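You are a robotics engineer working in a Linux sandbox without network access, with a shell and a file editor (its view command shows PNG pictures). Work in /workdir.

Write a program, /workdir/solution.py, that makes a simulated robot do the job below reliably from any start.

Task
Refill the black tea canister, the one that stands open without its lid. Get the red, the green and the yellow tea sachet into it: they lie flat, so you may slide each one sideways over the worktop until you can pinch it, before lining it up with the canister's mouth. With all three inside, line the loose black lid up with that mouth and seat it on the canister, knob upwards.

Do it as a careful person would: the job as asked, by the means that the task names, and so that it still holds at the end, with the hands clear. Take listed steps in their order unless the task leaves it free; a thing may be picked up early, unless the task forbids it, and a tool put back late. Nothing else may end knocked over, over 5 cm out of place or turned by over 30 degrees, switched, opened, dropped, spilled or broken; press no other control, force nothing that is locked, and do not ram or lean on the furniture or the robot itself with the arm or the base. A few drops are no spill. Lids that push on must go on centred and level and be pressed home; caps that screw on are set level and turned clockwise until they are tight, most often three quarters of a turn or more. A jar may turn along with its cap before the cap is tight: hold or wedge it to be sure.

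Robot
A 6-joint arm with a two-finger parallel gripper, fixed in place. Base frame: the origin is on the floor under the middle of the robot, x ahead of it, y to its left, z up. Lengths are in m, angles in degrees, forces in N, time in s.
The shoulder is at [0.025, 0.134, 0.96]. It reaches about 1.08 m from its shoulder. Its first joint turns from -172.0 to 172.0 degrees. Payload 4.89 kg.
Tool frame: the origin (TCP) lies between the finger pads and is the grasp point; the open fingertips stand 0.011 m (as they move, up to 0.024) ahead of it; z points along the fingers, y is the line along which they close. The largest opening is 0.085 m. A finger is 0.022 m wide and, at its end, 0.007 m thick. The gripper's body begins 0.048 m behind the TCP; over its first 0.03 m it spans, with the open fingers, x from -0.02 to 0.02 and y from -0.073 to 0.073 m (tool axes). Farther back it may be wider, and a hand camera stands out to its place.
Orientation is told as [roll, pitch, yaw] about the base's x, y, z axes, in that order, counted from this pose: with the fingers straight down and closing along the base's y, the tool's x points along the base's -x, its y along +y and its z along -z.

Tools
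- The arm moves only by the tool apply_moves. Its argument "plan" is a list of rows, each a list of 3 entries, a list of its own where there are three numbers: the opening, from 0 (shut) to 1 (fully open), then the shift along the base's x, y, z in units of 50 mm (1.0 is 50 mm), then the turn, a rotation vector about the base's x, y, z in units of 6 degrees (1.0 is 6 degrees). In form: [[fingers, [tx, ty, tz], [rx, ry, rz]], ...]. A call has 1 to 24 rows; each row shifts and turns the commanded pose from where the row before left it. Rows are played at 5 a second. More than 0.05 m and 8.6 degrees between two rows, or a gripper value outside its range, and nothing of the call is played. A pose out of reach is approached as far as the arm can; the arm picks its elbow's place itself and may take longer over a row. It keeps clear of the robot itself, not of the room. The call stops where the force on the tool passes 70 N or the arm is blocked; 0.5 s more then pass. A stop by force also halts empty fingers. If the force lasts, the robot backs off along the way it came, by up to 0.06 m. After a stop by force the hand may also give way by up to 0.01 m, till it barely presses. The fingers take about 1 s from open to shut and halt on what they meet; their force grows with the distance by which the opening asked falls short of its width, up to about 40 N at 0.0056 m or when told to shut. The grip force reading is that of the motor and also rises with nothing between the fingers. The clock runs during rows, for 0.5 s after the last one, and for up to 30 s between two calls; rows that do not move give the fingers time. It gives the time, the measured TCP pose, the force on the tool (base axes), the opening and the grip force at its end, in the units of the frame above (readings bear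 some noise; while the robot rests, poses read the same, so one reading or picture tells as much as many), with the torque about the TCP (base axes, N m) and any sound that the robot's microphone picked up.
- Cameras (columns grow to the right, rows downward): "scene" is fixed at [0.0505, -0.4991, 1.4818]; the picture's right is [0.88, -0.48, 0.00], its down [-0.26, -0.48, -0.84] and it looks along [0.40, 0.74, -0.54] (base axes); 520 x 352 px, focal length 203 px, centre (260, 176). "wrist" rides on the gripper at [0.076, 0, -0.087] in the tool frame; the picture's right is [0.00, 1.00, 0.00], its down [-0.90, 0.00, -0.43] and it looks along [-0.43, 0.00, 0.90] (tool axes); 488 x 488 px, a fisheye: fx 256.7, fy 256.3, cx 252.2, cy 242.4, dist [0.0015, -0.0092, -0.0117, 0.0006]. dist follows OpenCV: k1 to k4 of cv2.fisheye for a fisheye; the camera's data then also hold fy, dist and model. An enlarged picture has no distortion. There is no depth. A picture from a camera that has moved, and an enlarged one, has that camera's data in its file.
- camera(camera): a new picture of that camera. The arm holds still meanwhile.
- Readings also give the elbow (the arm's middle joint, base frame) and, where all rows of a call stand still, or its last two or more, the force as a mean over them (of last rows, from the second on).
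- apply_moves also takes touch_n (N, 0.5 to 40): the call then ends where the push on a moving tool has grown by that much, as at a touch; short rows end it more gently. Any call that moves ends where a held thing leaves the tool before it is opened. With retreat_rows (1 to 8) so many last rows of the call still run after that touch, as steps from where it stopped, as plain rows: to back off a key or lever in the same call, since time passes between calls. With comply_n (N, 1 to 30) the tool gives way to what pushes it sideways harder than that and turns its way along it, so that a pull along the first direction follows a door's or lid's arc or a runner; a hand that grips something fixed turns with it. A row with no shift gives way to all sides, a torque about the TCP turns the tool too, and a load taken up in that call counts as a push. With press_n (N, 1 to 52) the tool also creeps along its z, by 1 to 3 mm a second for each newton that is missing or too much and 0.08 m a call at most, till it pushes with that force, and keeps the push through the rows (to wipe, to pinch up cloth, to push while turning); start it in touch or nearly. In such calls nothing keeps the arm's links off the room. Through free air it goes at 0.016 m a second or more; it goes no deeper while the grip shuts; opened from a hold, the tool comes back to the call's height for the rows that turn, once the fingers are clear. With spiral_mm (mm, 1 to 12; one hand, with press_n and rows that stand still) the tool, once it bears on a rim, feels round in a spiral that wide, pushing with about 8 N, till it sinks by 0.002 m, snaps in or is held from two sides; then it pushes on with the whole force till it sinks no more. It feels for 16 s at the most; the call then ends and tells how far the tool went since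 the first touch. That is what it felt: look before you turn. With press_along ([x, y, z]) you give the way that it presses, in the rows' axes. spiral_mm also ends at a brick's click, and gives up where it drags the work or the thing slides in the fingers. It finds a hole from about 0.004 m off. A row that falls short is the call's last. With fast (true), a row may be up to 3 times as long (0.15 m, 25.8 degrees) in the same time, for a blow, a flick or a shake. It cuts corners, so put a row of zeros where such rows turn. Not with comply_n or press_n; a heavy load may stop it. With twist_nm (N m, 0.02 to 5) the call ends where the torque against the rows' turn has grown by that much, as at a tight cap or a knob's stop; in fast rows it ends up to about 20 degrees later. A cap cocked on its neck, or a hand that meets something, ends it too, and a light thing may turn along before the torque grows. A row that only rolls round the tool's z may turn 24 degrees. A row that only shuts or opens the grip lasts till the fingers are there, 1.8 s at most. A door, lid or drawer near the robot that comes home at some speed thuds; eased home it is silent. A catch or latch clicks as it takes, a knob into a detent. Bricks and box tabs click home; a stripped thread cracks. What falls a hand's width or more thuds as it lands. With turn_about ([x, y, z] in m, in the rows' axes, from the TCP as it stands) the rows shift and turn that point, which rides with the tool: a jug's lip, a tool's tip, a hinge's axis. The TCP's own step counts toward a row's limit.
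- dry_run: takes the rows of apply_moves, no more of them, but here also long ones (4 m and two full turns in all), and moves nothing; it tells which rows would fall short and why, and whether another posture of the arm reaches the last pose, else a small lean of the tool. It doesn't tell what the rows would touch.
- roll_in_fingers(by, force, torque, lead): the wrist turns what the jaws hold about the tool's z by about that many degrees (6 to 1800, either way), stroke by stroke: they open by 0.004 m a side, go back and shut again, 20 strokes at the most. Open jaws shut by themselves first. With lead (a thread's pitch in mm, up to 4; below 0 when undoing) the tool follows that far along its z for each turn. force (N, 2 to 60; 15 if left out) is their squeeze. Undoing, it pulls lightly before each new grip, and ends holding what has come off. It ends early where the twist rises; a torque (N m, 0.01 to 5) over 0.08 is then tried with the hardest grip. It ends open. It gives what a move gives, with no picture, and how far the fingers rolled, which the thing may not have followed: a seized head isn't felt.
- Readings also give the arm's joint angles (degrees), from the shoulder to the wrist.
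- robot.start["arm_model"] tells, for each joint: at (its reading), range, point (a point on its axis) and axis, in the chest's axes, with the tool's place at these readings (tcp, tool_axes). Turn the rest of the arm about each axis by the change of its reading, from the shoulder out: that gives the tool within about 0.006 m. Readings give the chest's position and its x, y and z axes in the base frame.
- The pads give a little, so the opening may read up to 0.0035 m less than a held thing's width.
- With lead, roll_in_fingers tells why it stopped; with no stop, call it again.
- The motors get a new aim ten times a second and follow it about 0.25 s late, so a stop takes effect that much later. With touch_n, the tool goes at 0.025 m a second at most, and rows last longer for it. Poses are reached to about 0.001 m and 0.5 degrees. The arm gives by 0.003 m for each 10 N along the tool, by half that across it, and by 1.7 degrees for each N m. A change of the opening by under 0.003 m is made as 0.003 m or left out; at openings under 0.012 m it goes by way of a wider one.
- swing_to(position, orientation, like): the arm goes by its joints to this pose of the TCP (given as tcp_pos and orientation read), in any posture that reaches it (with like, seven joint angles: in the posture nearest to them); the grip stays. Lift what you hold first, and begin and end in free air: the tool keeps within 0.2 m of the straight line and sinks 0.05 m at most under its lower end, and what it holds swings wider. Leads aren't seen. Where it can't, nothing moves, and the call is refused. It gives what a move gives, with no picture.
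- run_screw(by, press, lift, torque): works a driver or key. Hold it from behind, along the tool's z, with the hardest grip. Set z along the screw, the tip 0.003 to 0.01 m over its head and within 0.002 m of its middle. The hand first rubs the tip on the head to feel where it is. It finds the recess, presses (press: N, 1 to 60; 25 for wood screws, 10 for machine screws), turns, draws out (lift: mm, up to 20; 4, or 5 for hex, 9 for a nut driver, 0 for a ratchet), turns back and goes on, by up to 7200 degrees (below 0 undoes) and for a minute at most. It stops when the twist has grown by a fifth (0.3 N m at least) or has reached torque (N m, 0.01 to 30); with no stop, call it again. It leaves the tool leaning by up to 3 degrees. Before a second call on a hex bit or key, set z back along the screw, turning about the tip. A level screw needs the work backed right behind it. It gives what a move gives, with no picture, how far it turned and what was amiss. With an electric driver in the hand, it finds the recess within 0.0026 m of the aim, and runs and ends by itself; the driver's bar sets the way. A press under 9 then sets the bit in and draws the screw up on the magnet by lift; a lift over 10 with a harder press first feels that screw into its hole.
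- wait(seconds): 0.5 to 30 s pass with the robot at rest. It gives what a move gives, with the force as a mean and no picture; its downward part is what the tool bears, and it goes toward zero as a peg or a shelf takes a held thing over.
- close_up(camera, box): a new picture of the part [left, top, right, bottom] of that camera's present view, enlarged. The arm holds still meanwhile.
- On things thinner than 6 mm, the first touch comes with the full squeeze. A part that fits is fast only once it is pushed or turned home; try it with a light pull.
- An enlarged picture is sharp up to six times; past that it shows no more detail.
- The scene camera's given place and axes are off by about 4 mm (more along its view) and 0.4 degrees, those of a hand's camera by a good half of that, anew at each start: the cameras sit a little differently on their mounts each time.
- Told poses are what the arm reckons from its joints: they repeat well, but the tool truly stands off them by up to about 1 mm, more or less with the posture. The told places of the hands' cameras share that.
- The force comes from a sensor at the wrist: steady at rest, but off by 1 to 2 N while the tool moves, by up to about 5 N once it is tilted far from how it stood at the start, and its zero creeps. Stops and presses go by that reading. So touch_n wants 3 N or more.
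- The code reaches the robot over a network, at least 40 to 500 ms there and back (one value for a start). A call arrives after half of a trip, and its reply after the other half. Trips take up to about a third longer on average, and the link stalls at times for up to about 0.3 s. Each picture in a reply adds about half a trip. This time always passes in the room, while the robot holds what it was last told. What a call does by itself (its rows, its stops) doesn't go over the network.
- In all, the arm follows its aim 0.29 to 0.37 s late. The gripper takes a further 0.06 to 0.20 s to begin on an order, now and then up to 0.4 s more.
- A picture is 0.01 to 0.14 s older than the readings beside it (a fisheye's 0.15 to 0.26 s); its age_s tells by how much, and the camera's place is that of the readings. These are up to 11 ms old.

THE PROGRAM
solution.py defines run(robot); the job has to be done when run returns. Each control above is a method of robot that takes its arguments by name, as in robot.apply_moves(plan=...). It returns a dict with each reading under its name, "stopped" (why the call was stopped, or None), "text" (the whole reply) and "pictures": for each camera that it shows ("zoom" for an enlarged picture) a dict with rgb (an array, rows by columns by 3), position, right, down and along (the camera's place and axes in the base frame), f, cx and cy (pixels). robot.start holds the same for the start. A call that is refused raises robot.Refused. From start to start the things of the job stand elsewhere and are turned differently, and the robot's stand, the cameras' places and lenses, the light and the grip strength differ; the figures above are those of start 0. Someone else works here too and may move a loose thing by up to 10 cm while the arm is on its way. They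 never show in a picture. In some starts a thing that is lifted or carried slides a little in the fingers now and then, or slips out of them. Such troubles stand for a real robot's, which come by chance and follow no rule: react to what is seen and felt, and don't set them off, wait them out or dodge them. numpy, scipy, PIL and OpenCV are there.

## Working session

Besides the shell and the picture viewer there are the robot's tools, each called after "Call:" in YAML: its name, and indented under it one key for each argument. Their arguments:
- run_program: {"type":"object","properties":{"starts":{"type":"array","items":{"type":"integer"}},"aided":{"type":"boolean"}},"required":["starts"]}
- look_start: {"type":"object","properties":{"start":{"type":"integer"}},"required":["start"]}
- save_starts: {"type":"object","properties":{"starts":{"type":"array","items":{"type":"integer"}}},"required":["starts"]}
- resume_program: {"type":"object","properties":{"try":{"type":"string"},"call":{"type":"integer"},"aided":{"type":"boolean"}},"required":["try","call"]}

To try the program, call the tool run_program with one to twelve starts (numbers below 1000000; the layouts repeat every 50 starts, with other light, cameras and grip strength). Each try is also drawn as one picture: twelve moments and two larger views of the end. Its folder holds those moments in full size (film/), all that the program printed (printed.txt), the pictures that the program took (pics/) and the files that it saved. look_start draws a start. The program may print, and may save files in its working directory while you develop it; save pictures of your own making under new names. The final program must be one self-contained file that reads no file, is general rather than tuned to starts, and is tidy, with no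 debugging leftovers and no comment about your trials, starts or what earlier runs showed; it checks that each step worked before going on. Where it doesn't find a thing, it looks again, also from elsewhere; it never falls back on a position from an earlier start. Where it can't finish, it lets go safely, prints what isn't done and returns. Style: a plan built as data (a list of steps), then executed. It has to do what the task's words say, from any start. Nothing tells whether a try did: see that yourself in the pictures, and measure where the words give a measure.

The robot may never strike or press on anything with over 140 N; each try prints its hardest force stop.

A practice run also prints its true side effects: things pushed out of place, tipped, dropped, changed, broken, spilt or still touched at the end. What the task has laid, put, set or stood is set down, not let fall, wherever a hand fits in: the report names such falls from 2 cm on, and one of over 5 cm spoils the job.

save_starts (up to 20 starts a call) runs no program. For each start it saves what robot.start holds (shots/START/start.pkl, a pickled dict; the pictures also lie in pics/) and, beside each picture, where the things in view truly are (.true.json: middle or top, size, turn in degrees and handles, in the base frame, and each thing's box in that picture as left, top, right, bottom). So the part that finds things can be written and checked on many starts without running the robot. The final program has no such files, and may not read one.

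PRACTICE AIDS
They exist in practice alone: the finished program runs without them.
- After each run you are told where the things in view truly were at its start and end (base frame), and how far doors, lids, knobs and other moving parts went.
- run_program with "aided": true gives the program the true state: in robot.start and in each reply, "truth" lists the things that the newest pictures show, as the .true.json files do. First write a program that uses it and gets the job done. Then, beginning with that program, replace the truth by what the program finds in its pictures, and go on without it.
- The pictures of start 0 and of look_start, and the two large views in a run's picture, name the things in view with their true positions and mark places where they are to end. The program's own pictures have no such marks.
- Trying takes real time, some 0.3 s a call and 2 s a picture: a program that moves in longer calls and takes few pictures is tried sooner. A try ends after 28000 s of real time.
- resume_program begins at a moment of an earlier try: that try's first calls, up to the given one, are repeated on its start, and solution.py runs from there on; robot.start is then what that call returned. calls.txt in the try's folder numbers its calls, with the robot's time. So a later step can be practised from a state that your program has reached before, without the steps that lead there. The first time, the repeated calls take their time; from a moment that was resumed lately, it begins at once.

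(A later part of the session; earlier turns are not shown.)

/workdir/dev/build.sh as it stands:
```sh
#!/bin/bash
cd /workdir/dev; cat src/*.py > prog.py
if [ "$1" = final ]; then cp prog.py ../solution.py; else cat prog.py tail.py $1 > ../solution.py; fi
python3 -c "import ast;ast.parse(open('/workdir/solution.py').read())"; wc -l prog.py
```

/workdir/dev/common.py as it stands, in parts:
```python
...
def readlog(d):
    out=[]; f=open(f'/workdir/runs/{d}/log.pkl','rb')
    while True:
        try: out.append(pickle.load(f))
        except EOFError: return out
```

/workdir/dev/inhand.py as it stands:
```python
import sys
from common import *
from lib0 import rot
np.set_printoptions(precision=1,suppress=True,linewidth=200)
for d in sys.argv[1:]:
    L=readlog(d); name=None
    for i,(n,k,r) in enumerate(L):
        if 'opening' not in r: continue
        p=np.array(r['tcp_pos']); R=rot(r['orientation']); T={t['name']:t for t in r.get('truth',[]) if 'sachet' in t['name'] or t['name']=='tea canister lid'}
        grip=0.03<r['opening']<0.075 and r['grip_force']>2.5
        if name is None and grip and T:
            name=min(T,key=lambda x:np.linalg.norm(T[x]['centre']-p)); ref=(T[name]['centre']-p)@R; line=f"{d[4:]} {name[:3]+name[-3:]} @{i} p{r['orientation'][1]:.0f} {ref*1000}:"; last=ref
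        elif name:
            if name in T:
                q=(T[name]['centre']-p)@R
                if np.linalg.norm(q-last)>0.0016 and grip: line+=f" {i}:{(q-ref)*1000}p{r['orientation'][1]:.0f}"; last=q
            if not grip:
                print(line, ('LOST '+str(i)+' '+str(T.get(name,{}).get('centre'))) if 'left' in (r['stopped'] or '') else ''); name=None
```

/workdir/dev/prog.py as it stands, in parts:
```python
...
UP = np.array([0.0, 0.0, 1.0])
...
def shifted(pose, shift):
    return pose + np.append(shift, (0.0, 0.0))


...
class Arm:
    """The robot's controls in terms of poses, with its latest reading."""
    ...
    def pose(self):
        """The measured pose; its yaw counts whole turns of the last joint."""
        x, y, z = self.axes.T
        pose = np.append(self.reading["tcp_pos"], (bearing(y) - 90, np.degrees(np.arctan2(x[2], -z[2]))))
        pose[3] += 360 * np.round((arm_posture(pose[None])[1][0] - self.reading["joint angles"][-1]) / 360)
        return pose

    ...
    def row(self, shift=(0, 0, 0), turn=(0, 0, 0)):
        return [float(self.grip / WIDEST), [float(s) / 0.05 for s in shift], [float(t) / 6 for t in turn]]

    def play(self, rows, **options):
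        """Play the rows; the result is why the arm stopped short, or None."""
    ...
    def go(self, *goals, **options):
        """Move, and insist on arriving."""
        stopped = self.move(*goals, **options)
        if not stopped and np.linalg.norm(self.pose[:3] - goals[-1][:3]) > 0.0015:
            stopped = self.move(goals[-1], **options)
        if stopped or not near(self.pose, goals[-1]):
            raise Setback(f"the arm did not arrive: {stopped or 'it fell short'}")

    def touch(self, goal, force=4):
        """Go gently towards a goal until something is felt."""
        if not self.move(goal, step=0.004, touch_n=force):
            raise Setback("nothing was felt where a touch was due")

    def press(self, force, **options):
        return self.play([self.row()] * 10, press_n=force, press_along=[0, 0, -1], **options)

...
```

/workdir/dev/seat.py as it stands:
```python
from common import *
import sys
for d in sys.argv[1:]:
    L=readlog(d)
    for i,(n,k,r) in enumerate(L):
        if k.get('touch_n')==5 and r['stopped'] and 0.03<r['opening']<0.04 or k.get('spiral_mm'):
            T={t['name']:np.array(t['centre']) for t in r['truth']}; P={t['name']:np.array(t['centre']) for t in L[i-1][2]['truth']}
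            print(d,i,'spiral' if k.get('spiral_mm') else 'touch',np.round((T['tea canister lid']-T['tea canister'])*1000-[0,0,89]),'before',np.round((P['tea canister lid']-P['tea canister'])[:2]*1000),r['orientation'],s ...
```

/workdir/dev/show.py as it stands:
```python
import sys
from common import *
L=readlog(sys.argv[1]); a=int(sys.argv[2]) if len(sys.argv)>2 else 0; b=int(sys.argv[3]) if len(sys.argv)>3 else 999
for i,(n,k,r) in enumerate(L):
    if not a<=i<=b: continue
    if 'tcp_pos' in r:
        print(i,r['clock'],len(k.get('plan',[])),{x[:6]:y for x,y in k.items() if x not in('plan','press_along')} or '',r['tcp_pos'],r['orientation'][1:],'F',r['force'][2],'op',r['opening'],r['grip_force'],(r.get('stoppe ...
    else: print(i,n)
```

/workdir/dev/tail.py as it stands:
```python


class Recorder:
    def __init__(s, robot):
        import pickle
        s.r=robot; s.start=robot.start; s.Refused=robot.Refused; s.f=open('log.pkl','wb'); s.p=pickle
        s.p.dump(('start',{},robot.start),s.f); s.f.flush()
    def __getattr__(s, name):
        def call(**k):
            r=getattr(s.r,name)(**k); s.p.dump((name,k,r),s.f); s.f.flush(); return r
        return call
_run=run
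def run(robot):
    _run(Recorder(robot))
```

```bash
cd /workdir/dev; python3 seat.py 016_start{2,6,13,22,17}; python3 inhand.py 016_start{6,22,17} | cut -c1-250; python3 show.py 016_start6 84 112 130| cut -c1-260;  python3 show.py 016_start17 100 118 130| cut -c1-260; python3 show.py 016_start22 84 97 130| cut -c1-260; python3 show.py 016_start29 10 22 | cut -c1-150
```

```text
016_start2 81 touch [ 1.  0. -0.] before [1. 0.] [0.1, 30.2, -120.1] 
016_start6 85 touch [ 1.  0. -0.] before [2. 0.] [0.0, 29.6, -135.0] 
016_start6 86 spiral [-1. -1. -0.] before [1. 0.] [-0.1, 29.6, -134.2] 
016_start6 95 touch [ 1.  1. -0.] before [0. 1.] [0.0, 29.8, -134.9] 
016_start13 80 touch [ 1.  0. -0.] before [1. 0.] [0.2, 29.9, -75.0] 
016_start22 80 touch [-1. -1.  2.] before [ 0. -2.] [0.2, 9.9, -104.9] 
016_start17 100 touch [0. 1. 5.] before [1. 1.] [0.1, 19.8, -120.0] 
016_start17 101 spiral [-2.  0. -1.] before [0. 1.] [0.0, 20.2, -120.0] 
start6 blahet @19 p-0 [ 1.3 -0.7 17.8]: 21:[-1.   0.8  1.1]p14 
start6 grehet @44 p0 [-0.7 -0.4 17.3]: 49:[-1.3  0.9  0.8]p30 
start6 camhet @62 p0 [ 1.  -0.1 17.7]: 64:[-1.3  0.5  0.8]p30 
start6 tealid @78 p30 [-8.4  0.6 23.4]: 85:[-3.   0.2  5. ]p30 
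start22 blahet @19 p-0 [-0.7 -0.3 16.5]: 
start22 grehet @37 p0 [-0.4 -0.1 13.7]: 
start22 camhet @55 p0 [ 0.   0.1 16.1]: 
start22 tealid @71 p10 [-2.5  0.1 24.1]: 73:[-1.4 -0.4  9.2]p10 
start17 blahet @19 p-0 [ 0.6  0.1 18.2]: 
start17 grehet @38 p-0 [ 0.2 -0.5 17.1]: LOST 40 [0.711, 0.317, 0.912]
start17 grehet @59 p0 [ 0.2 -0.9 17.4]: 61:[-0.6  2.   0.4]p20 
start17 camhet @77 p24 [-11.1   0.7  17.1]: 
start17 tealid @93 p20 [-6.6  0.5 24.2]: 94:[-2.3  0.1  6.6]p20 
84 213.2 9  [0.7813, 0.4994, 1.1176] [29.6, -134.9] F 0.0 op 0.0371 37.4 
85 215.3 12 {'touch_': 5} [0.7805, 0.4996, 1.1013] [29.6, -135.0] F 1.1 op 0.0371 38.1 stopped in row 7: the force on the tool changed by as much as was asked; the commanded pose now lies on the row's line, as far alo
86 232.6 10 {'press_': 12, 'spiral': 4} [0.7808, 0.4992, 1.101] [29.6, -134.2] F 6.9 op 0.0371 37.7 
87 235.4 10 {'press_': 15} [0.7805, 0.4991, 1.101] [30.2, -134.5] F 14.0 op 0.0371 37.9 
88 237.3 6  [0.7807, 0.4991, 1.1219] [29.4, -134.6] F -0.7 op 0.0371 37.9 
89 238.7 3  [0.7806, 0.4992, 1.1312] [30.1, -135.0] F -1.3 op 0.0371 37.9 
90 241.7 11  [0.6602, 0.3795, 1.1202] [29.8, -135.0] F -0.7 op 0.0371 37.8 
91 camera
92 244.5 8  [0.7173, 0.436, 1.1228] [29.6, -134.8] F -0.4 op 0.0371 37.4 
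93 camera
94 247.5 9  [0.7816, 0.5008, 1.123] [29.6, -134.8] F -0.2 op 0.0371 37.9 
95 249.9 12 {'touch_': 5} [0.7823, 0.5008, 1.101] [29.8, -134.9] F 1.4 op 0.0371 38.1 stopped in row 9: the force on the tool changed by as much as was asked; the commanded pose now lies on the row's line, as far alo
96 252.7 10 {'press_': 15} [0.7821, 0.5006, 1.101] [30.1, -134.9] F 15.1 op 0.0371 37.9 
97 255.9 5  [0.7821, 0.5006, 1.101] [30.1, -134.9] F 0.8 op 0.057 0.0 
98 257.9 6  [0.7823, 0.5007, 1.1421] [29.4, -135.0] F 0.1 op 0.057 0.0 
99 259.2 3  [0.7823, 0.5007, 1.1513] [30.1, -134.9] F -0.1 op 0.057 0.0 
100 camera
101 262.0 5  [0.7823, 0.5007, 1.1513] [30.1, -134.9] F 0.2 op 0.0 30.0 
102 263.4 3  [0.7821, 0.5008, 1.1362] [30.1, -134.9] F 1.0 op 0.0 30.3 
103 265.2 8 {'touch_': 4} [0.7813, 0.5009, 1.1227] [30.1, -134.9] F 2.1 op 0.0 28.6 stopped in row 6: the force on the tool changed by as much as was asked; the commanded pose now lies on the row's line, as far alo
104 268.0 10 {'press_': 20} [0.7809, 0.5006, 1.1225] [31.2, -134.7] F 21.6 op 0.0 29.5 
105 269.4 3  [0.7818, 0.5012, 1.1227] [29.2, -134.9] F 7.2 op 0.0 28.7 
106 270.8 3  [0.7828, 0.5009, 1.1279] [29.9, -134.9] F -0.2 op 0.0 30.3 
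107 272.2 6 {'touch_': 4} [0.7817, 0.5008, 1.1228] [29.9, -134.9] F 1.7 op 0.0 28.5 stopped in row 4: the force on the tool changed by as much as was asked; the commanded pose now lies on the row's line, as far alo
108 273.5 3  [0.7819, 0.5012, 1.1611] [30.3, -135.1] F -0.2 op 0.0 29.8 
109 276.3 5  [0.7819, 0.5012, 1.1611] [30.3, -135.1] F -0.2 op 0.0847 0.0 
110 282.2 24  [0.6538, 0.4069, 1.1611] [4.2, -20.4] F -0.1 op 0.0847 0.0 
111 286.2 16  [0.7563, 0.3194, 1.229] [-9.7, 39.8] F 0.6 op 0.0847 0.0 
112 camera
100 252.7 12 {'touch_': 5} [0.7063, 0.6171, 1.1086] [19.8, -120.0] F -0.1 op 0.0372 22.0 stopped in row 8: the force on the tool changed by as much as was asked; the commanded pose now lies on the row's line, as far alo
101 270.4 10 {'press_': 12, 'spiral': 4} [0.7009, 0.6151, 1.1032] [20.2, -120.0] F 7.3 op 0.0372 21.7 
102 273.2 10 {'press_': 15} [0.7012, 0.6149, 1.1028] [20.4, -120.1] F 13.1 op 0.0372 22.0 
103 276.5 5  [0.7013, 0.6149, 1.1029] [20.4, -120.1] F 0.0 op 0.0571 0.0 
104 278.6 6  [0.7, 0.6167, 1.1442] [19.7, -120.2] F 0.7 op 0.0571 0.1 
105 280.0 3  [0.7016, 0.6155, 1.1528] [20.4, -120.1] F 0.3 op 0.0571 0.0 
106 camera
107 283.1 5  [0.702, 0.6155, 1.1526] [20.5, -120.0] F 0.1 op 0.0 18.0 
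108 284.7 4  [0.7061, 0.6191, 1.1372] [20.5, -120.0] F 0.1 op 0.0 17.7 
109 286.7 8 {'touch_': 4} [0.7073, 0.6189, 1.1221] [20.5, -120.0] F 1.1 op 0.0 17.8 stopped in row 6: the force on the tool changed by as much as was asked; the commanded pose now lies on the row's line, as far alo
110 289.6 10 {'press_': 20} [0.7068, 0.6184, 1.122] [21.5, -120.0] F 19.6 op 0.0 12.3 
111 291.0 3  [0.7072, 0.6191, 1.1221] [19.7, -120.1] F 5.4 op 0.0 12.3 
112 292.4 3  [0.7059, 0.6194, 1.1282] [20.1, -120.1] F 0.8 op 0.0 17.9 
113 294.1 6 {'touch_': 4} [0.7065, 0.619, 1.1222] [20.8, -120.1] F 1.4 op 0.0 17.5 stopped in row 4: the force on the tool changed by as much as was asked; the commanded pose now lies on the row's line, as far alo
114 295.5 3  [0.7068, 0.6197, 1.1613] [20.4, -119.5] F 0.8 op 0.0 17.5 
115 298.6 5  [0.7068, 0.6197, 1.1612] [20.4, -119.5] F 0.9 op 0.0853 0.0 
116 304.5 24  [0.697, 0.437, 1.1613] [0.3, -13.4] F 0.3 op 0.0853 0.1 
117 308.0 13  [0.7048, 0.4156, 1.2273] [-10.0, 40.0] F 0.3 op 0.0853 0.1 
118 camera
84 199.5 3  [0.6278, 0.4726, 1.1552] [10.0, -104.9] F -0.1 op 0.0573 0.1 
85 camera
86 202.3 5  [0.6278, 0.4726, 1.1552] [10.0, -104.9] F 0.1 op 0.0 18.8 
87 203.8 4  [0.6287, 0.477, 1.1357] [10.0, -104.9] F 1.5 op 0.0 19.4 
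88 205.8 8 {'touch_': 4} [0.6288, 0.4761, 1.1204] [10.2, -105.0] F 1.4 op 0.0 19.2 stopped in row 7: the force on the tool changed by as much as was asked; the commanded pose now lies on the row's line, as far alo
89 208.5 10 {'press_': 20} [0.6285, 0.476, 1.1202] [10.4, -104.9] F 20.9 op 0.0 26.0 
90 209.9 3  [0.6285, 0.4761, 1.1204] [9.9, -104.9] F 1.0 op 0.0 19.1 
91 211.2 3  [0.6288, 0.477, 1.131] [9.9, -104.9] F 0.3 op 0.0 19.4 
92 213.0 7 {'touch_': 4} [0.6291, 0.477, 1.1206] [10.0, -104.9] F 0.9 op 0.0 26.0 stopped in row 6: the force on the tool changed by as much as was asked; the commanded pose now lies on the row's line, as far alo
93 214.5 4  [0.6283, 0.4766, 1.1605] [9.9, -104.9] F -0.5 op 0.0 18.9 
94 217.5 5  [0.6283, 0.4766, 1.1605] [9.9, -104.9] F -0.5 op 0.0851 0.1 
95 223.1 24  [0.661, 0.3316, 1.1604] [-6.0, 12.3] F 0.8 op 0.0851 0.1 
96 225.7 9  [0.6941, 0.3255, 1.2275] [-9.7, 40.0] F 0.2 op 0.0851 0.1 
97 camera
10 camera
11 43.5 24  [0.6879, 0.4434, 1.1195] [21.7, -108.2] F -0.7 op 0.0853 0.0 
12 46.7 11  [0.8418, 0.4842, 1.1194] [29.9, -134.7] F -0.9 op 0.0853 0.0 
13 camera
14 51.3 5  [0.8417, 0.4842, 1.1195] [29.9, -134.7] F -1.2 op 0.0 24.0 
15 57.8 6 {'touch_': 6} [0.8449, 0.4885, 0.9919] [30.0, -135.2] F -0.8 op 0.0 24.4 
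16 camera
17 61.0 6  [0.8448, 0.4882, 1.0214] [29.9, -135.2] F -1.6 op 0.0 24.0 
18 63.0 5  [0.8448, 0.4884, 1.1204] [30.1, -135.2] F -1.5 op 0.0 24.7 
19 66.1 5  [0.8448, 0.4884, 1.1205] [30.1, -135.2] F -1.5 op 0.0853 0.0 
20 72.5 24  [0.7222, 0.3236, 1.1207] [7.1, -34.4] F 0.0 op 0.0853 0.0 
21 78.0 23  [0.8114, 0.1466, 1.2354] [-14.8, 59.5] F -0.8 op 0.0853 0.1 
22 camera
```

```bash
cd /workdir/dev; export OMP_NUM_THREADS=1; (python3 replay.py 016_start{6,22} > o0.txt & python3 replay.py 016_start{17,2} > o1.txt; wait); cat o0.txt o1.txt | grep -E "start|lid|canister \[|end"
```

```text
016_start6
   23 canister [-0.7 -0.4  0.5] 0.79
   47 canister [-0.9 -0.9  0.5] 0.69
   65 canister [-0.8 -0.8  0.5] 0.69
   73 lid [-0.6 -1.2  0. ] 0.88
   76 lid [-0.  -0.8  0. ] 0.57
   81 held lid [-0.6 -0.8  1.5] prior [-0.5 -0.2 -0.7] 0.54
   83 held lid [-0.4 -0.6  2.4] prior [-0.5 -0.6  2.4] 0.43
   83 canister [-0.8 -0.4  0.5] 0.6
Setback: the lid sits on the rim.
   91 held lid [ 0.2 -1.4  2.4] prior [ 0.  -1.5  7.9] 0.58
   93 held lid [ 0.8 -0.7  2.1] prior [ 0.7 -0.8  2. ] 0.41
   93 canister [-0.4 -0.8  0.5] 0.66
Done: the lid is seated.
016_start22
   22 canister [-0.3 -0.4  0.5] 0.97
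   40 canister [-0.3 -0.5  0.5] 0.98
   58 canister [-0.2 -0.3  0.5] 0.92
   66 lid [-0.1 -0.3 -0. ] 0.89
   69 lid [ 0.7 -0.5 -0. ] 0.63
   74 held lid [-0.6  0.2 -3. ] prior [0.7 0.1 9.3] 0.56
   76 held lid [-0.6  0.8 -2.6] prior [-0.5  0.8 -2.8] 0.57
   78 held lid [-1.8 -0.6 -1.2] prior [-0.9 -0.2 -2.2] 0.53
   78 canister [-0.2 -0.4  0.5] 0.68
Done: the lid is seated.
016_start17
   23 canister [-0.9 -0.8  0.5] 0.77
   62 canister [-0.9 -0.8  0.5] 0.77
   80 canister [-0.9 -0.9  0.5] 0.68
   88 lid [-0.2 -0.8  0. ] 1.0
   91 lid [-0.1 -0.6  0. ] 0.68
   96 held lid [ 0.1 -0.5  0.3] prior [-0.1 -0.1  7.2] 0.53
   98 held lid [-0.  -0.3  0.2] prior [-0.1 -0.3  0.2] 0.48
   98 canister [-1.1 -0.8  0.5] 0.74
Done: the lid is seated.
016_start2
   23 canister [0.9 0.5 0.5] 0.64
   43 canister [0.3 0.6 0.5] 0.68
   61 canister [0.  0.4 0.5] 0.64
   69 lid [ 0.1  0.1 -0. ] 0.99
   72 lid [ 0.3  0.2 -0. ] 0.68
   77 held lid [ 0.3  0.2 -1.3] prior [ 0.1  0.7 -0.1] 0.57
   79 held lid [ 0.6 -0.6 -0.9] prior [ 0.6 -0.6 -1. ] 0.43
   79 canister [0.2 0.3 0.5] 0.61
Done: the lid is seated.
```

```bash
cd /workdir/dev; cat > exp3.py <<'EOF'

def _run(robot):
    np.set_printoptions(precision=1,suppress=True,linewidth=200)
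    arm=Arm(robot); arm.grip=0.0; over=arm.pose
    def T(n): return [t for t in arm.reading['truth'] if t['name']==n][0]
    def off(): return (np.array(T('tea canister lid')['centre'])-T('tea canister')['centre'])*1000-[0,0,89]
    def say(tag,ref):
        r=arm.reading; F=np.array(r['force'])-ref['force']; M=np.array(r['moment'])-ref['moment']
        print('  ',tag,off(),'tilt',T('tea canister lid')['tilt'],'z %.1f'%(arm.pose[2]*1000),'F',F,'c',np.array([-M[1],M[0]])/max(F[2],1)*1000,'can',T('tea canister')['centre'][:2],T('tea canister')['yaw'])
    for n,d in enumerate([(2,0),(0,2),(-2,0),(0,-2),(3,0),(0,3),(-3,0),(0,-3),(3,3),(-4,0),(0,-5)]):
        goal=shifted(arm.pose,np.append((np.array(d)-off()[:2])/1000,0)); goal[2:]=over[2:]
        arm.go(goal); arm.play([arm.row()]*3); ref=arm.reading; print(d,off(),T('tea canister lid')['tilt'])
        arm.touch(shifted(goal,-0.035*UP),5); say('touch',ref)
        arm.press(6); say('p6   ',ref)
        arm.press(14); say('p14  ',ref)
        if off()[2]>1.5: arm.press(10,comply_n=1.5); say('compl',ref)
        up=arm.pose; up[2:]=over[2:]; arm.go(up)
EOF
./build.sh exp3.py
```

```text
1199 prog.py
```

Call:
resume_program:
  try: "runs/016_start17"
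  call: 99
  aided: true

```text
start 17: the program crashed; ended at 250 s after 0 calls; force stops 0; side effects: tea canister lid is still touched; picture: runs/017_start17/film.png
truly, at the start (base frame, m): black tea sachet middle [0.534, 0.494, 0.912], turned -48.0 degrees; tea canister middle [0.707, 0.618, 0.982], turned -162.0 degrees; green tea sachet middle [0.702, 0.305, 0.912], turned 48.0 degrees; camomile sachet middle [0.824, 0.482, 0.912], turned 137.0 degrees; tea canister lid middle [0.66, 0.421, 0.934], turned 51.0 degrees
truly, at the end (base frame, m): tea canister middle [0.707, 0.618, 0.982], turned -162.0 degrees; tea canister lid middle [0.708, 0.619, 1.095], turned 51.0 degrees; sugar canister lid middle [0.99, 0.566, 1.071], turned -45.0 degrees; sugar canister middle [0.99, 0.566, 0.982], turned -45.0 degrees; air freshener middle [0.852, 0.958, 1.134], turned -45.0 degrees; coffee canister lid middle [1.103, 0.467, 1.071], turned -45.0 degrees
truly, parts that move: dishwasher program dial turns from 0 (shut) to 240 (open) degrees: -0 at the start, -0 to -0 on the way, -0 at the end; kettle switch turns from 0 (shut) to 14 (open) degrees: 0 at the start, 0 to 0 on the way, 0 at the end; kettle lid turns from 0 (shut) to 82 (open) degrees: -0 at the start, -0 to -0 on the way, -0 at the end; right sink cupboard door turns from 0 (shut) to 95 (open) degrees: 0 at the start, 0 to 0 on the way, 0 at the end
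Traceback (most recent call last):
  File "solution.py", line 1213, in run
    _run(Recorder(robot))
    ~~~~^^^^^^^^^^^^^^^^^
  File "solution.py", line 1217, in _run
    arm=Arm(robot); arm.grip=0.0; over=arm.pose
  File "solution.py", line 512, in __init__
    picture = robot.start["pictures"]["wrist"]
              ~~~~~~~~~~~~~~~~~~~~~~~^^^^^^^^^
KeyError: 'wrist'
```

```bash
cd /workdir/dev; sed -i 's/    arm=Arm(robot); arm.grip=0.0; over=arm.pose/    robot.start=dict(robot.start,pictures=robot.camera(camera="wrist")["pictures"]); arm=Arm(robot); arm.grip=0.0; over=arm.pose/' exp3.py; ./build.sh exp3.py
```

```text
1199 prog.py
```

Call:
resume_program:
  try: "runs/016_start17"
  call: 99
  aided: true

```text
start 17: the program ran to its end; ended at 429 s after 88 calls; force stops 0; side effects: tea canister lid is still touched; picture: runs/018_start17/film.png
truly, at the start (base frame, m): black tea sachet middle [0.534, 0.494, 0.912], turned -48.0 degrees; tea canister middle [0.707, 0.618, 0.982], turned -162.0 degrees; green tea sachet middle [0.702, 0.305, 0.912], turned 48.0 degrees; camomile sachet middle [0.824, 0.482, 0.912], turned 137.0 degrees; tea canister lid middle [0.66, 0.421, 0.934], turned 51.0 degrees
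truly, at the end (base frame, m): tea canister middle [0.705, 0.617, 0.982], turned -164.0 degrees; tea canister lid middle [0.705, 0.613, 1.101], turned 50.0 degrees; sugar canister lid middle [0.99, 0.566, 1.071], turned -45.0 degrees; sugar canister middle [0.99, 0.566, 0.982], turned -45.0 degrees; air freshener middle [0.852, 0.958, 1.134], turned -45.0 degrees; coffee canister lid middle [1.103, 0.467, 1.071], turned -45.0 degrees
 0.617] -163.0
   compl [ 2. -1.  5.] tilt 5 z 1106.0 F [-0.6  0.9 10.5] c [13.3 -3.8] can [0.706, 0.618] -163.0
(0, 3) [ 0.  4. 26.] 4
   touch [0. 4. 9.] tilt 6 z 1110.0 F [ 0.3 -0.5  0.3] c [-50.  30.] can [0.705, 0.618] -163.0
   p6    [1. 4. 6.] tilt 7 z 1107.1 F [ 1.2 -0.7  5.3] c [-34.    9.4] can [0.705, 0.618] -163.0
   p14   [1. 4. 6.] tilt 6 z 1105.7 F [ 4.  -1.  13.8] c [-15.9   0. ] can [0.705, 0.618] -163.0
   compl [1. 4. 6.] tilt 6 z 1105.8 F [ 2.   0.6 10.5] c [-19.    1.9] can [0.705, 0.618] -163.0
(-3, 0) [-4.  0. 27.] 5
   touch [-3.  1. 10.] tilt 1 z 1110.2 F [0.1 0.  0.2] c [-10.  20.] can [0.703, 0.617] -163.0
   p6    [-3. -1.  7.] tilt 1 z 1107.1 F [1.5 1.2 6.5] c [-23.1   1.5] can [0.703, 0.617] -163.0
   p14   [-2.  0.  4.] tilt 5 z 1103.8 F [ 4.7  0.1 13.7] c [-8.   2.9] can [0.703, 0.616] -163.0
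   compl [-2.  0.  5.] tilt 5 z 1103.8 F [ 1.4  1.  11. ] c [-5.5  8.2] can [0.703, 0.616] -163.0
(0, -3) [-1. -3. 28.] 5
   touch [-2. -2.  5.] tilt 5 z 1104.2 F [ 0.  -0.1  1.9] c [-15.8  10.5] can [0.704, 0.615] -163.0
   p6    [-2. -2.  5.] tilt 5 z 1104.0 F [-0.4  0.1  7.1] c [ 7. -7.] can [0.704, 0.615] -163.0
   p14   [-2. -2.  5.] tilt 5 z 1103.5 F [ 0.4  4.  14.4] c [-2.8  0. ] can [0.704, 0.615] -163.0
   compl [-2. -2.  5.] tilt 5 z 1103.5 F [ 1.2  1.1 10.7] c [-0.9  4.7] can [0.704, 0.615] -163.0
(3, 3) [ 2.  2. 29.] 5
   touch [1. 0. 2.] tilt 1 z 1100.1 F [-0.4  0.6 -0.6] c [-130. -120.] can [0.705, 0.617] -164.0
   p6    [ 1.  0. -1.] tilt 0 z 1098.4 F [-1.1  0.2  4.3] c [ 25.6 -27.9] can [0.705, 0.617] -164.0
   p14   [ 1.  0. -0.] tilt 0 z 1098.2 F [-1.3  1.3 13.9] c [-2.2 -9.4] can [0.705, 0.617] -164.0
(-4, 0) [-5.  0. 29.] 1
   touch [-4.  0.  8.] tilt 1 z 1106.2 F [0.2 0.4 0.6] c [ -0. -20.] can [0.705, 0.617] -164.0
   p6    [-5.  0.  7.] tilt 1 z 1105.9 F [0.5 0.1 4.9] c [-24.5  14.3] can [0.705, 0.617] -164.0
   p14   [-5.  0.  6.] tilt 2 z 1104.5 F [ 4.3  2.  13.3] c [-6.   1.5] can [0.705, 0.617] -164.0
   compl [-4.  0.  7.] tilt 2 z 1104.2 F [ 1.4  0.6 10. ] c [-16.  14.] can [0.704, 0.617] -164.0
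(0, -5) [ 0. -5. 29.] 3
   touch [ 0. -5.  9.] tilt 3 z 1106.8 F [-0.2 -0.1  1.7] c [ 23.5 -17.6] can [0.705, 0.617] -164.0
   p6    [ 0. -5.  9.] tilt 2 z 1106.4 F [-0.3  0.3  5.7] c [ 28.1 -24.6] can [0.705, 0.617] -164.0
   p14   [ 0. -5.  6.] tilt 3 z 1103.3 F [-0.8  4.1 13.7] c [15.3 -2.9] can [0.705, 0.617] -164.0
   compl [ 0. -5.  6.] tilt 5 z 1102.5 F [-1.9  1.1 10.6] c [24.5 -9.4] can [0.705, 0.617] -164.0
```

```bash
cd /workdir/dev; head -24 ../runs/018_start17/printed.txt; python3 -c "
from common import *
L=readlog('016_start17'); print(L[101][2]['text'][:900])
L=readlog('016_start6'); print(L[86][2]['text'][:900])
L=readlog('013_start32'); print(L[79][2]['text'][:900])"; rm -f a.png; python3 - <<'EOF'
import cv2,glob
from common import *
L=readlog('016_start17')
import numpy as np
ims=[]
for i in (96,):
    ims.append(L[i][2]['pictures']['wrist']['rgb'])
print(glob.glob('/workdir/runs/018_start17/film/*')[:20], L[99][2].get('pictures',{}).keys())
EOF
```

```text
(2, 0) [ 2.  0. 21.] 3
   touch [2. 0. 7.] tilt 3 z 1113.1 F [ 0.  -0.3  1.4] c [-7.1 14.3] can [0.707, 0.618] -162.0
   p6    [1. 0. 5.] tilt 5 z 1111.9 F [-1.2 -0.5  6. ] c [ 31.7 -18.3] can [0.707, 0.618] -162.0
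   p14   [1. 0. 5.] tilt 5 z 1110.0 F [-1.7  1.3 12.8] c [ 9.4 -5.5] can [0.707, 0.618] -162.0
   compl [1. 0. 5.] tilt 5 z 1109.9 F [-0.1  0.3 10.1] c [15.8 -5. ] can [0.707, 0.618] -162.0
(0, 2) [ 0.  3. 21.] 5
   touch [-1.  3.  8.] tilt 5 z 1113.4 F [-0.3 -0.1  0. ] c [30. 30.] can [0.707, 0.618] -162.0
   p6    [1. 3. 4.] tilt 5 z 1110.2 F [ 0.2 -1.4  6.4] c [-15.6  -6.2] can [0.706, 0.618] -163.0
   p14   [1. 1. 5.] tilt 5 z 1109.4 F [ 3.  -0.6 14.4] c [-1.4 -0.7] can [0.706, 0.619] -163.0
   compl [0. 1. 5.] tilt 5 z 1109.4 F [ 1.1  0.9 10.8] c [0.9 1.9] can [0.706, 0.619] -163.0
(-2, 0) [-3.  0. 22.] 4
   touch [-3.  1.  9.] tilt 1 z 1113.1 F [0.4 0.2 0.2] c [-50. -20.] can [0.706, 0.618] -163.0
   p6    [-2.  0.  7.] tilt 1 z 1111.9 F [0.8 0.2 5.7] c [-31.6  -1.8] can [0.705, 0.618] -163.0
   p14   [-2. -1.  4.] tilt 5 z 1108.4 F [ 4.8  1.3 12.6] c [-16.7   6.3] can [0.705, 0.618] -163.0
   compl [-2.  0.  5.] tilt 5 z 1108.6 F [ 1.1 -1.4  9.7] c [-19.6   1. ] can [0.705, 0.618] -163.0
(0, -2) [ 0. -2. 23.] 5
   touch [0. 0. 5.] tilt 5 z 1108.0 F [0.5 0.5 1.1] c [ 18.2 -27.3] can [0.705, 0.617] -163.0
   p6    [ 0. -1.  5.] tilt 5 z 1108.0 F [2.2 0.5 5.6] c [25.  -3.6] can [0.705, 0.617] -163.0
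   p14   [0. 0. 4.] tilt 4 z 1107.4 F [ 1.5  1.9 14.3] c [0.7 1.4] can [0.705, 0.617] -163.0
   compl [0. 0. 4.] tilt 4 z 1107.3 F [0.6 0.6 9.9] c [13.1  2. ] can [0.705, 0.617] -163.0
(3, 0) [ 4.  0. 24.] 5
   touch [ 4.  0. 11.] tilt 2 z 1113.7 F [ 0.3 -0.4  0.8] c [-60.  20.] can [0.705, 0.617] -163.0
   p6    [4. 0. 9.] tilt 1 z 1111.9 F [-0.3 -0.5  5.8] c [19.  -8.6] can [0.705, 0.617] -163.0
   p14   [3. 0. 4.] tilt 4 z 1106.7 F [-4.8  0.  12.3] c [10.6 -4.1] can [0.706, 0.617] -163.0
clock: 270.4
tcp_pos: [0.7009, 0.6151, 1.1032]
orientation: [0.0, 20.2, -120.0]
force: [4.8, -4.1, 7.3]
mean force: [1.26, -0.86, 7.69]
moment: [0.12, 0.18, 0.14]
opening: 0.0372
grip_force: 21.7
joint angles: [32.7, 47.6, 0.0, 34.7, 100.4, 80.9, 154.1]
elbow: [0.321, 0.1749, 1.2461]
joints allow a turn about the tool's z of: [20.0, -330.0]
the tool went since the first touch: [-0.0052, -0.0023, -0.0043]
chest position: [-0.0001, -0.0001, 0.9599]
chest axes: [[1.0, 0.0, 0.0001], [0.0, 1.0, 0.0002], [-0.0001, -0.0002, 1.0]]
clock: 232.6
tcp_pos: [0.7808, 0.4992, 1.101]
orientation: [-0.1, 29.6, -134.2]
force: [0.2, 0.3, 6.9]
mean force: [-0.28, -0.1, 7.67]
moment: [0.03, -0.04, -0.13]
opening: 0.0371
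grip_force: 37.7
joint angles: [22.8, 39.1, 0.0, 54.5, 121.2, 78.8, 159.8]
elbow: [0.3051, 0.1099, 1.29]
joints allow a turn about the tool's z of: [10.0, -330.0]
the tool went since the first touch: [0.0004, -0.0003, -0.0001]
chest position: [-0.0002, -0.0001, 0.9602]
chest axes: [[1.0, 0.0, 0.0002], [0.0, 1.0, 0.0001], [-0.0002, -0.0001, 1.0]]
clock: 227.4
tcp_pos: [0.6207, 0.4454, 1.0959]
orientation: [-0.1, 20.2, -90.0]
force: [2.6, 1.9, 5.3]
mean force: [0.02, 0.07, 7.43]
moment: [0.01, 0.04, 0.01]
opening: 0.0377
grip_force: 30.3
joint angles: [21.2, 22.9, 0.0, 73.3, 103.7, 71.2, 112.5]
elbow: [0.2111, 0.0661, 1.3519]
joints allow a turn about the tool's z of: [60.0, -280.0]
the tool went since the first touch: [0.0038, -0.0049, -0.0047]
chest position: [0.0001, -0.0, 0.9603]
chest axes: [[1.0, 0.0, 0.0], [0.0, 1.0, 0.0], [0.0, 0.0, 1.0]]
['/workdir/runs/018_start17/film/06_329s.png', '/workdir/runs/018_start17/film/07_347s.png', '/workdir/runs/018_start17/film/05_329s.png', '/workdir/runs/018_start17/film/02_277s.png', '/workdir/runs/018_start17/film/09_387s.png', '/workdir/runs/018_start17/film/10_409s.png', '/workdir/runs/018_start17/film/00_247s.png', '/workdir/runs/018_start17/film/04_310s.png', '/workdir/runs/018_start17/film/08_366s.png', '/workdir/runs/018_start17/film/01_261s.png', '/workdir/runs/018_start17/film/03_294s.png', '/workdir/runs/018_start17/film/11_429s.png'] dict_keys([])
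```

```bash
cd /workdir/dev; cat build.sh; wc -l src/*; cat src/10_head* src/20_geom*
```

```text
#!/bin/bash
cd /workdir/dev; cat src/*.py > prog.py
if [ "$1" = final ]; then cp prog.py ../solution.py; else cat prog.py tail.py $1 > ../solution.py; fi
python3 -c "import ast;ast.parse(open('/workdir/solution.py').read())"; wc -l prog.py
   67 src/10_head.py
  148 src/20_geom.py
  289 src/30_see.py
   79 src/40_arm.py
  129 src/50_room.py
  105 src/55_ways.py
  345 src/60_job.py
   37 src/70_run.py
 1199 total
"""Refill the open tea canister with the three sachets and seat its lid.

A pose is [x, y, z, yaw, pitch] in metres and degrees: the fingers always close along a level
line. With a positive pitch the hand leans back so that its camera rides on top.
"""
from collections import namedtuple
from contextlib import suppress
from itertools import product

import cv2
import numpy as np
from scipy.optimize import least_squares
from scipy.spatial.transform import Rotation

# Sizes of the things (m).
SACHET = np.array([0.062, 0.072, 0.005])
BELLY, RIM, MOUTH, CANISTER_HEIGHT = 0.0685, 0.0586, 0.055, 0.145
LID_RADIUS, LID_PLUG, LID_DOME, LID_HEIGHT = 0.06, 0.008, 0.021, 0.048
KNOB_RADIUS, KNOB_HEIGHT = 0.019, 0.0415
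SEATED = CANISTER_HEIGHT - LID_PLUG
# The rings (radius, height) that make up a black thing's outline.
PROFILES = {"canister": ((BELLY, 0.015), (RIM, CANISTER_HEIGHT)),
            "closed": ((BELLY, 0.015), (LID_RADIUS, CANISTER_HEIGHT + 0.003)),
            "lid": ((LID_RADIUS, 0.0105),),
            "kettle": ((0.088, 0.02), (0.062, 0.21))}
# The cones (depth and right from the thing's foot, foot radius, top radius, height) that the arm keeps out of.
KEEP_OUT = {"canister": ((0, 0, 0.076, 0.063, 0.151),),
            "closed": ((0, 0, 0.08, 0.068, 0.165), (0, 0, 0.03, 0.03, 0.195)),
            "lid": ((0, 0, 0.063, 0.062, 0.023), (0, 0, 0.025, 0.025, 0.054)),
            "kettle": ((0, 0, 0.1, 0.078, 0.25), (-0.11, 0, 0.042, 0.042, 0.225), (-0.035, -0.085, 0.036, 0.036, 0.05))}

# Colours: hue, its spread and the least chroma; and the mix of red, green and blue that shows each best.
HUES = {"red": (350, 20, 0.05), "green": (115, 40, 0.05), "yellow": (44, 14, 0.16)}
TINTS = {"red": (1, -1, 0), "green": (-0.7, 1, -0.3), "yellow": (0.5, 0.5, -1)}
HUES_IN_SHADE = {"red": (-45, 17), "yellow": (17, 62), "green": (62, 165)}

# The fitted kitchen. Boxes (low, high) are in (depth, right, up) from the worktop's inner corner.
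TOP, EDGE_DROP = 0.91, 0.035
FITTINGS = (((0.595, -2.0, 0.0), (2.0, 2.0, 3.0)),  # wall
            ((0.275, -0.165, 1.345), (2.0, 2.0, 3.0)),  # wall cupboard
            ((0.070, -2.0, 0.0), (2.0, -0.338, TOP + 0.014)),  # sink
            ((0.30, -0.70, 0.0), (2.0, -0.50, 1.35)))  # tap
WORK_AREA = ((0.0, -0.45, 0.0), (0.58, 0.5, 3.0))
SAFE_GROUND = ((0.10, -0.24, 0.0), (0.58, 0.2, 3.0))  # what slips from the hand here stays on the worktop
# Places (depth, right, up, yaw, pitch) for the camera, and places (depth, right) to turn the hand at.
OVERVIEW, PLAIN_SPOT = (-0.2, -0.2, 1.36, -25, 0), (-0.16, 0.08, 1.12, -90, 0)
SURVEY_SPOTS = ((0.0, 0.14, 1.30, 15, -15), (0.10, -0.08, 1.30, -5, -10), (0.08, -0.36, 1.30, -40, -15))
SEARCH_SPOTS = ((0.28, -0.05, 1.25, -170, 30), (0.34, -0.30, 1.27, -150, 30), (0.16, 0.10, 1.27, -175, 35))
HUBS = tuple(product((0.17, 0.11, 0.05, -0.05), (-0.3, -0.21, -0.1, 0.03)))
# How far before the canister's mouth the hand stops to look, and the pitches that it may have there.
SACHET_STOPS, LID_STOPS, PITCHES = (0.09,), (0.17, 0.09), (0, 10, 20, 30, 40, 50, 60)

# The arm and the hand.
AXIS, SHOULDER_SIDE, UPPER_ARM, FOREARM = np.array([0.06, 0.0, 0.96]), 0.1335, 0.425, 0.392
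WRIST, HAND_LENGTH, LINK_RADIUS, REACH, ROLL_LIMIT = 0.0997, 0.242, 0.05, 0.803, 169
WIDEST, PAD_HALF, PADS_IN_PICTURE = 0.085, 0.011, [132, 190, 372, 430]
TRAVEL, EASY_YAW = TOP + CANISTER_HEIGHT + 0.065, -110
UP = np.array([0.0, 0.0, 1.0])
NO_LOAD = np.zeros((0, 4))

Way = namedtuple("Way", "cost poses opening load")


class Setback(Exception):
    """A step did not work out; the message tells what was seen or felt."""


# ---------------------------------------------------------------- geometry of the arm

def heading(degrees):
    """Level unit vectors at these headings."""
    a = np.radians(degrees)
    return np.stack([np.cos(a), np.sin(a), np.zeros_like(a)], -1)


def unit(v):
    return v / np.linalg.norm(v, axis=-1, keepdims=True)


def bearing(v):
    return np.degrees(np.arctan2(v[..., 1], v[..., 0]))


def ramp(value, low, high):
    return np.clip((value - low) / (high - low), 0, 1)


def wrap(degrees, period=360.0):
    return (degrees + period / 2) % period - period / 2


def tool_axes(pose):
    """The tool's x, y and z as matrix columns, for one pose or many."""
    ahead, pitch = heading(pose[..., 3]), np.radians(pose[..., 4:5])
    return np.stack([np.sin(pitch) * UP - np.cos(pitch) * ahead, heading(pose[..., 3] + 90),
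                     -np.cos(pitch) * UP - np.sin(pitch) * ahead], -1)


def pose_with(point, at, yaw, pitch):
    """The pose that brings a point of the tool frame to a place in the room."""
    pose = np.array([0.0, 0.0, 0.0, yaw, pitch])
    pose[:3] = at - tool_axes(pose) @ point
    return pose


def shifted(pose, shift):
    return pose + np.append(shift, (0.0, 0.0))


def raised(pose, height, slant=0):
    """The pose lifted to at least this height: straight up or, with slant, back along the fingers."""
    rise = max(height - pose[2], 0)
    return shifted(pose, rise * (UP + slant * np.tan(np.radians(pose[4])) * heading(pose[3])))


def near(a, b):
    return np.linalg.norm(a[:3] - b[:3]) < 0.012 and np.abs(a[3:] - b[3:]).max() < 8


def between(a, b, step, turn):
    """Poses from a to b, at most this step and this turn apart."""
    count = max(np.linalg.norm(b[:3] - a[:3]) / step, np.linalg.norm(b[3:] - a[3:]) / turn, 1)
    return np.linspace(a, b, int(np.ceil(count)) + 1)


def fingertip(opening):
    """How far the fingertips stand ahead of the TCP; they swing forward as they close."""
    return np.sqrt(0.0572 ** 2 - (opening / 2 - 0.0055) ** 2) - 0.0327


def finger_drop(opening, pitch):
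    """How far the lowest corner of the fingers lies under the TCP."""
    return fingertip(opening) * np.cos(np.radians(pitch)) + PAD_HALF * abs(np.sin(np.radians(pitch)))


def fingers_on(point, opening, yaw, pitch):
    """The pose whose fingers stand on a level surface, their lowest part about this point."""
    pose = pose_with((-0.008 * np.clip(pitch / 20, -1, 1), 0, fingertip(opening) - 0.002), point, yaw, pitch)
    pose[2] = point[2] + finger_drop(opening, pitch)
    return pose


def finger_balls(opening, side):
    """Balls (x, y, z, radius) in the tool frame that cover one finger and its links."""
    face, tip = opening / 2, fingertip(opening)
    balls = []
    for back, thick, half, radius in ((0.002, 0.0075, 0.011, 0.002), (0.009, 0.008, 0.011, 0.003),
                                      (0.018, 0.009, 0.011, 0.004), (0.028, 0.0135, 0.0125, 0.005),
                                      (0.037, 0.019, 0.0135, 0.005), (0.045, 0.027, 0.0135, 0.005),
                                      (0.052, 0.031, 0.0135, 0.006)):
        balls += [(x * (half - radius), face + thick - radius, tip - back, radius) for x in (-1, 0, 1)]
    for share in (0.0, 0.35, 0.7, 1.0):
        outer = np.array([face + 0.0255, tip - 0.051]) * (1 - share) + share * np.array([0.061, -0.088])
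        inner = np.array([face + 0.0075, tip - 0.0445]) * (1 - share) + share * np.array([0.0132, -0.0775])
        balls += [(0.0, *outer, 0.008), (0.0135, *inner, 0.006), (-0.0135, *inner, 0.006)]
    return np.array(balls) * (1, side, 1, 1)


def hand_balls(opening):
    """Balls that cover the fingers, the gripper's body, its camera and the box on its back."""
    body = [(0, 0, -0.125, 0.041), (0, 0, -0.165, 0.044), (0, 0, -0.205, 0.046), (0, 0, -0.242, 0.05),
            (0, 0, -0.268, 0.048), (0, 0.016, -0.092, 0.03), (0, -0.016, -0.092, 0.03),
            (0.083, 0, -0.102, 0.023), (0.055, 0, -0.114, 0.012)]
    body += [(-0.042, y, z, 0.015) for y in (-0.016, 0.016) for z in (-0.094, -0.114)]
    return np.vstack([finger_balls(opening, 1), finger_balls(opening, -1), body])


def arm_posture(poses):
    """For each pose: the stretch from shoulder to wrist, the last joint's angle, balls over the links."""
    axes = tool_axes(poses)
    along = axes[..., 2]
    centre = poses[:, :3] - HAND_LENGTH * along
    span = np.linalg.norm((centre - AXIS)[:, :2], axis=1)
    swing = bearing(centre - AXIS) - np.degrees(np.arcsin(np.minimum(1, SHOULDER_SIDE / span)))
    out, side = heading(swing), heading(swing + 90)
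    bend = unit(np.cross(along, side))
    wrist = centre - WRIST * bend
    far, high = ((wrist - AXIS) * out).sum(1), wrist[:, 2] - AXIS[2]
    stretch = np.hypot(far, high)
    rise = np.arctan2(high, far) + np.arccos(np.clip(
        (stretch ** 2 + UPPER_ARM ** 2 - FOREARM ** 2) / (2 * stretch * UPPER_ARM), -1, 1))
    elbow = AXIS + UPPER_ARM * (np.cos(rise)[:, None] * out + np.sin(rise)[:, None] * UP)
    closing = axes[..., 1]
    roll = np.degrees(np.arctan2((closing * bend).sum(1), (closing * np.cross(bend, along)).sum(1)))
    roll = swing - poses[:, 3] + wrap(roll - swing + poses[:, 3])
    knee = wrist - SHOULDER_SIDE * side
    links = [centre - 0.05 * bend, wrist, wrist - 0.03 * bend, wrist - 0.065 * side, knee, knee - 0.03 * side]
    links += [knee + share * (elbow - knee) for share in (0.15, 0.3, 0.5)]
    return stretch, roll, np.stack(links, 1)


def within_reach(pose):
    """The pose, drawn in towards the arm's base as far as need be."""
    poses = np.linspace(pose, shifted(pose, 0.3 * heading(bearing(AXIS - pose[:3]))), 31)
    return poses[np.argmax(arm_posture(poses)[0] < REACH - 0.01)]


def box_gap(points, low, high):
    beyond = np.maximum(np.subtract(low, points), points - np.asarray(high))
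    return np.linalg.norm(np.maximum(beyond, 0), axis=-1) + np.minimum(beyond.max(-1), 0)


def cone_gap(points, foot, wide, narrow, height, hollow=False):
    """Distance to an upright round thing that narrows from its foot to its top."""
    rise = points[..., 2] - foot[2]
    aside = np.hypot(points[..., 0] - foot[0], points[..., 1] - foot[1]) - np.interp(rise, (0, height), (wide, narrow))
    aside, above = np.abs(aside) if hollow else aside, rise - height
    return np.hypot(np.maximum(aside, 0), np.maximum(above, 0)) + np.minimum(np.maximum(aside, above), 0)


def placed(balls, poses):
    """The centres of balls of the tool frame in the room, for many poses."""
    return poses[:, None, :3] + balls[:, :3] @ tool_axes(poses).transpose(0, 2, 1)
```

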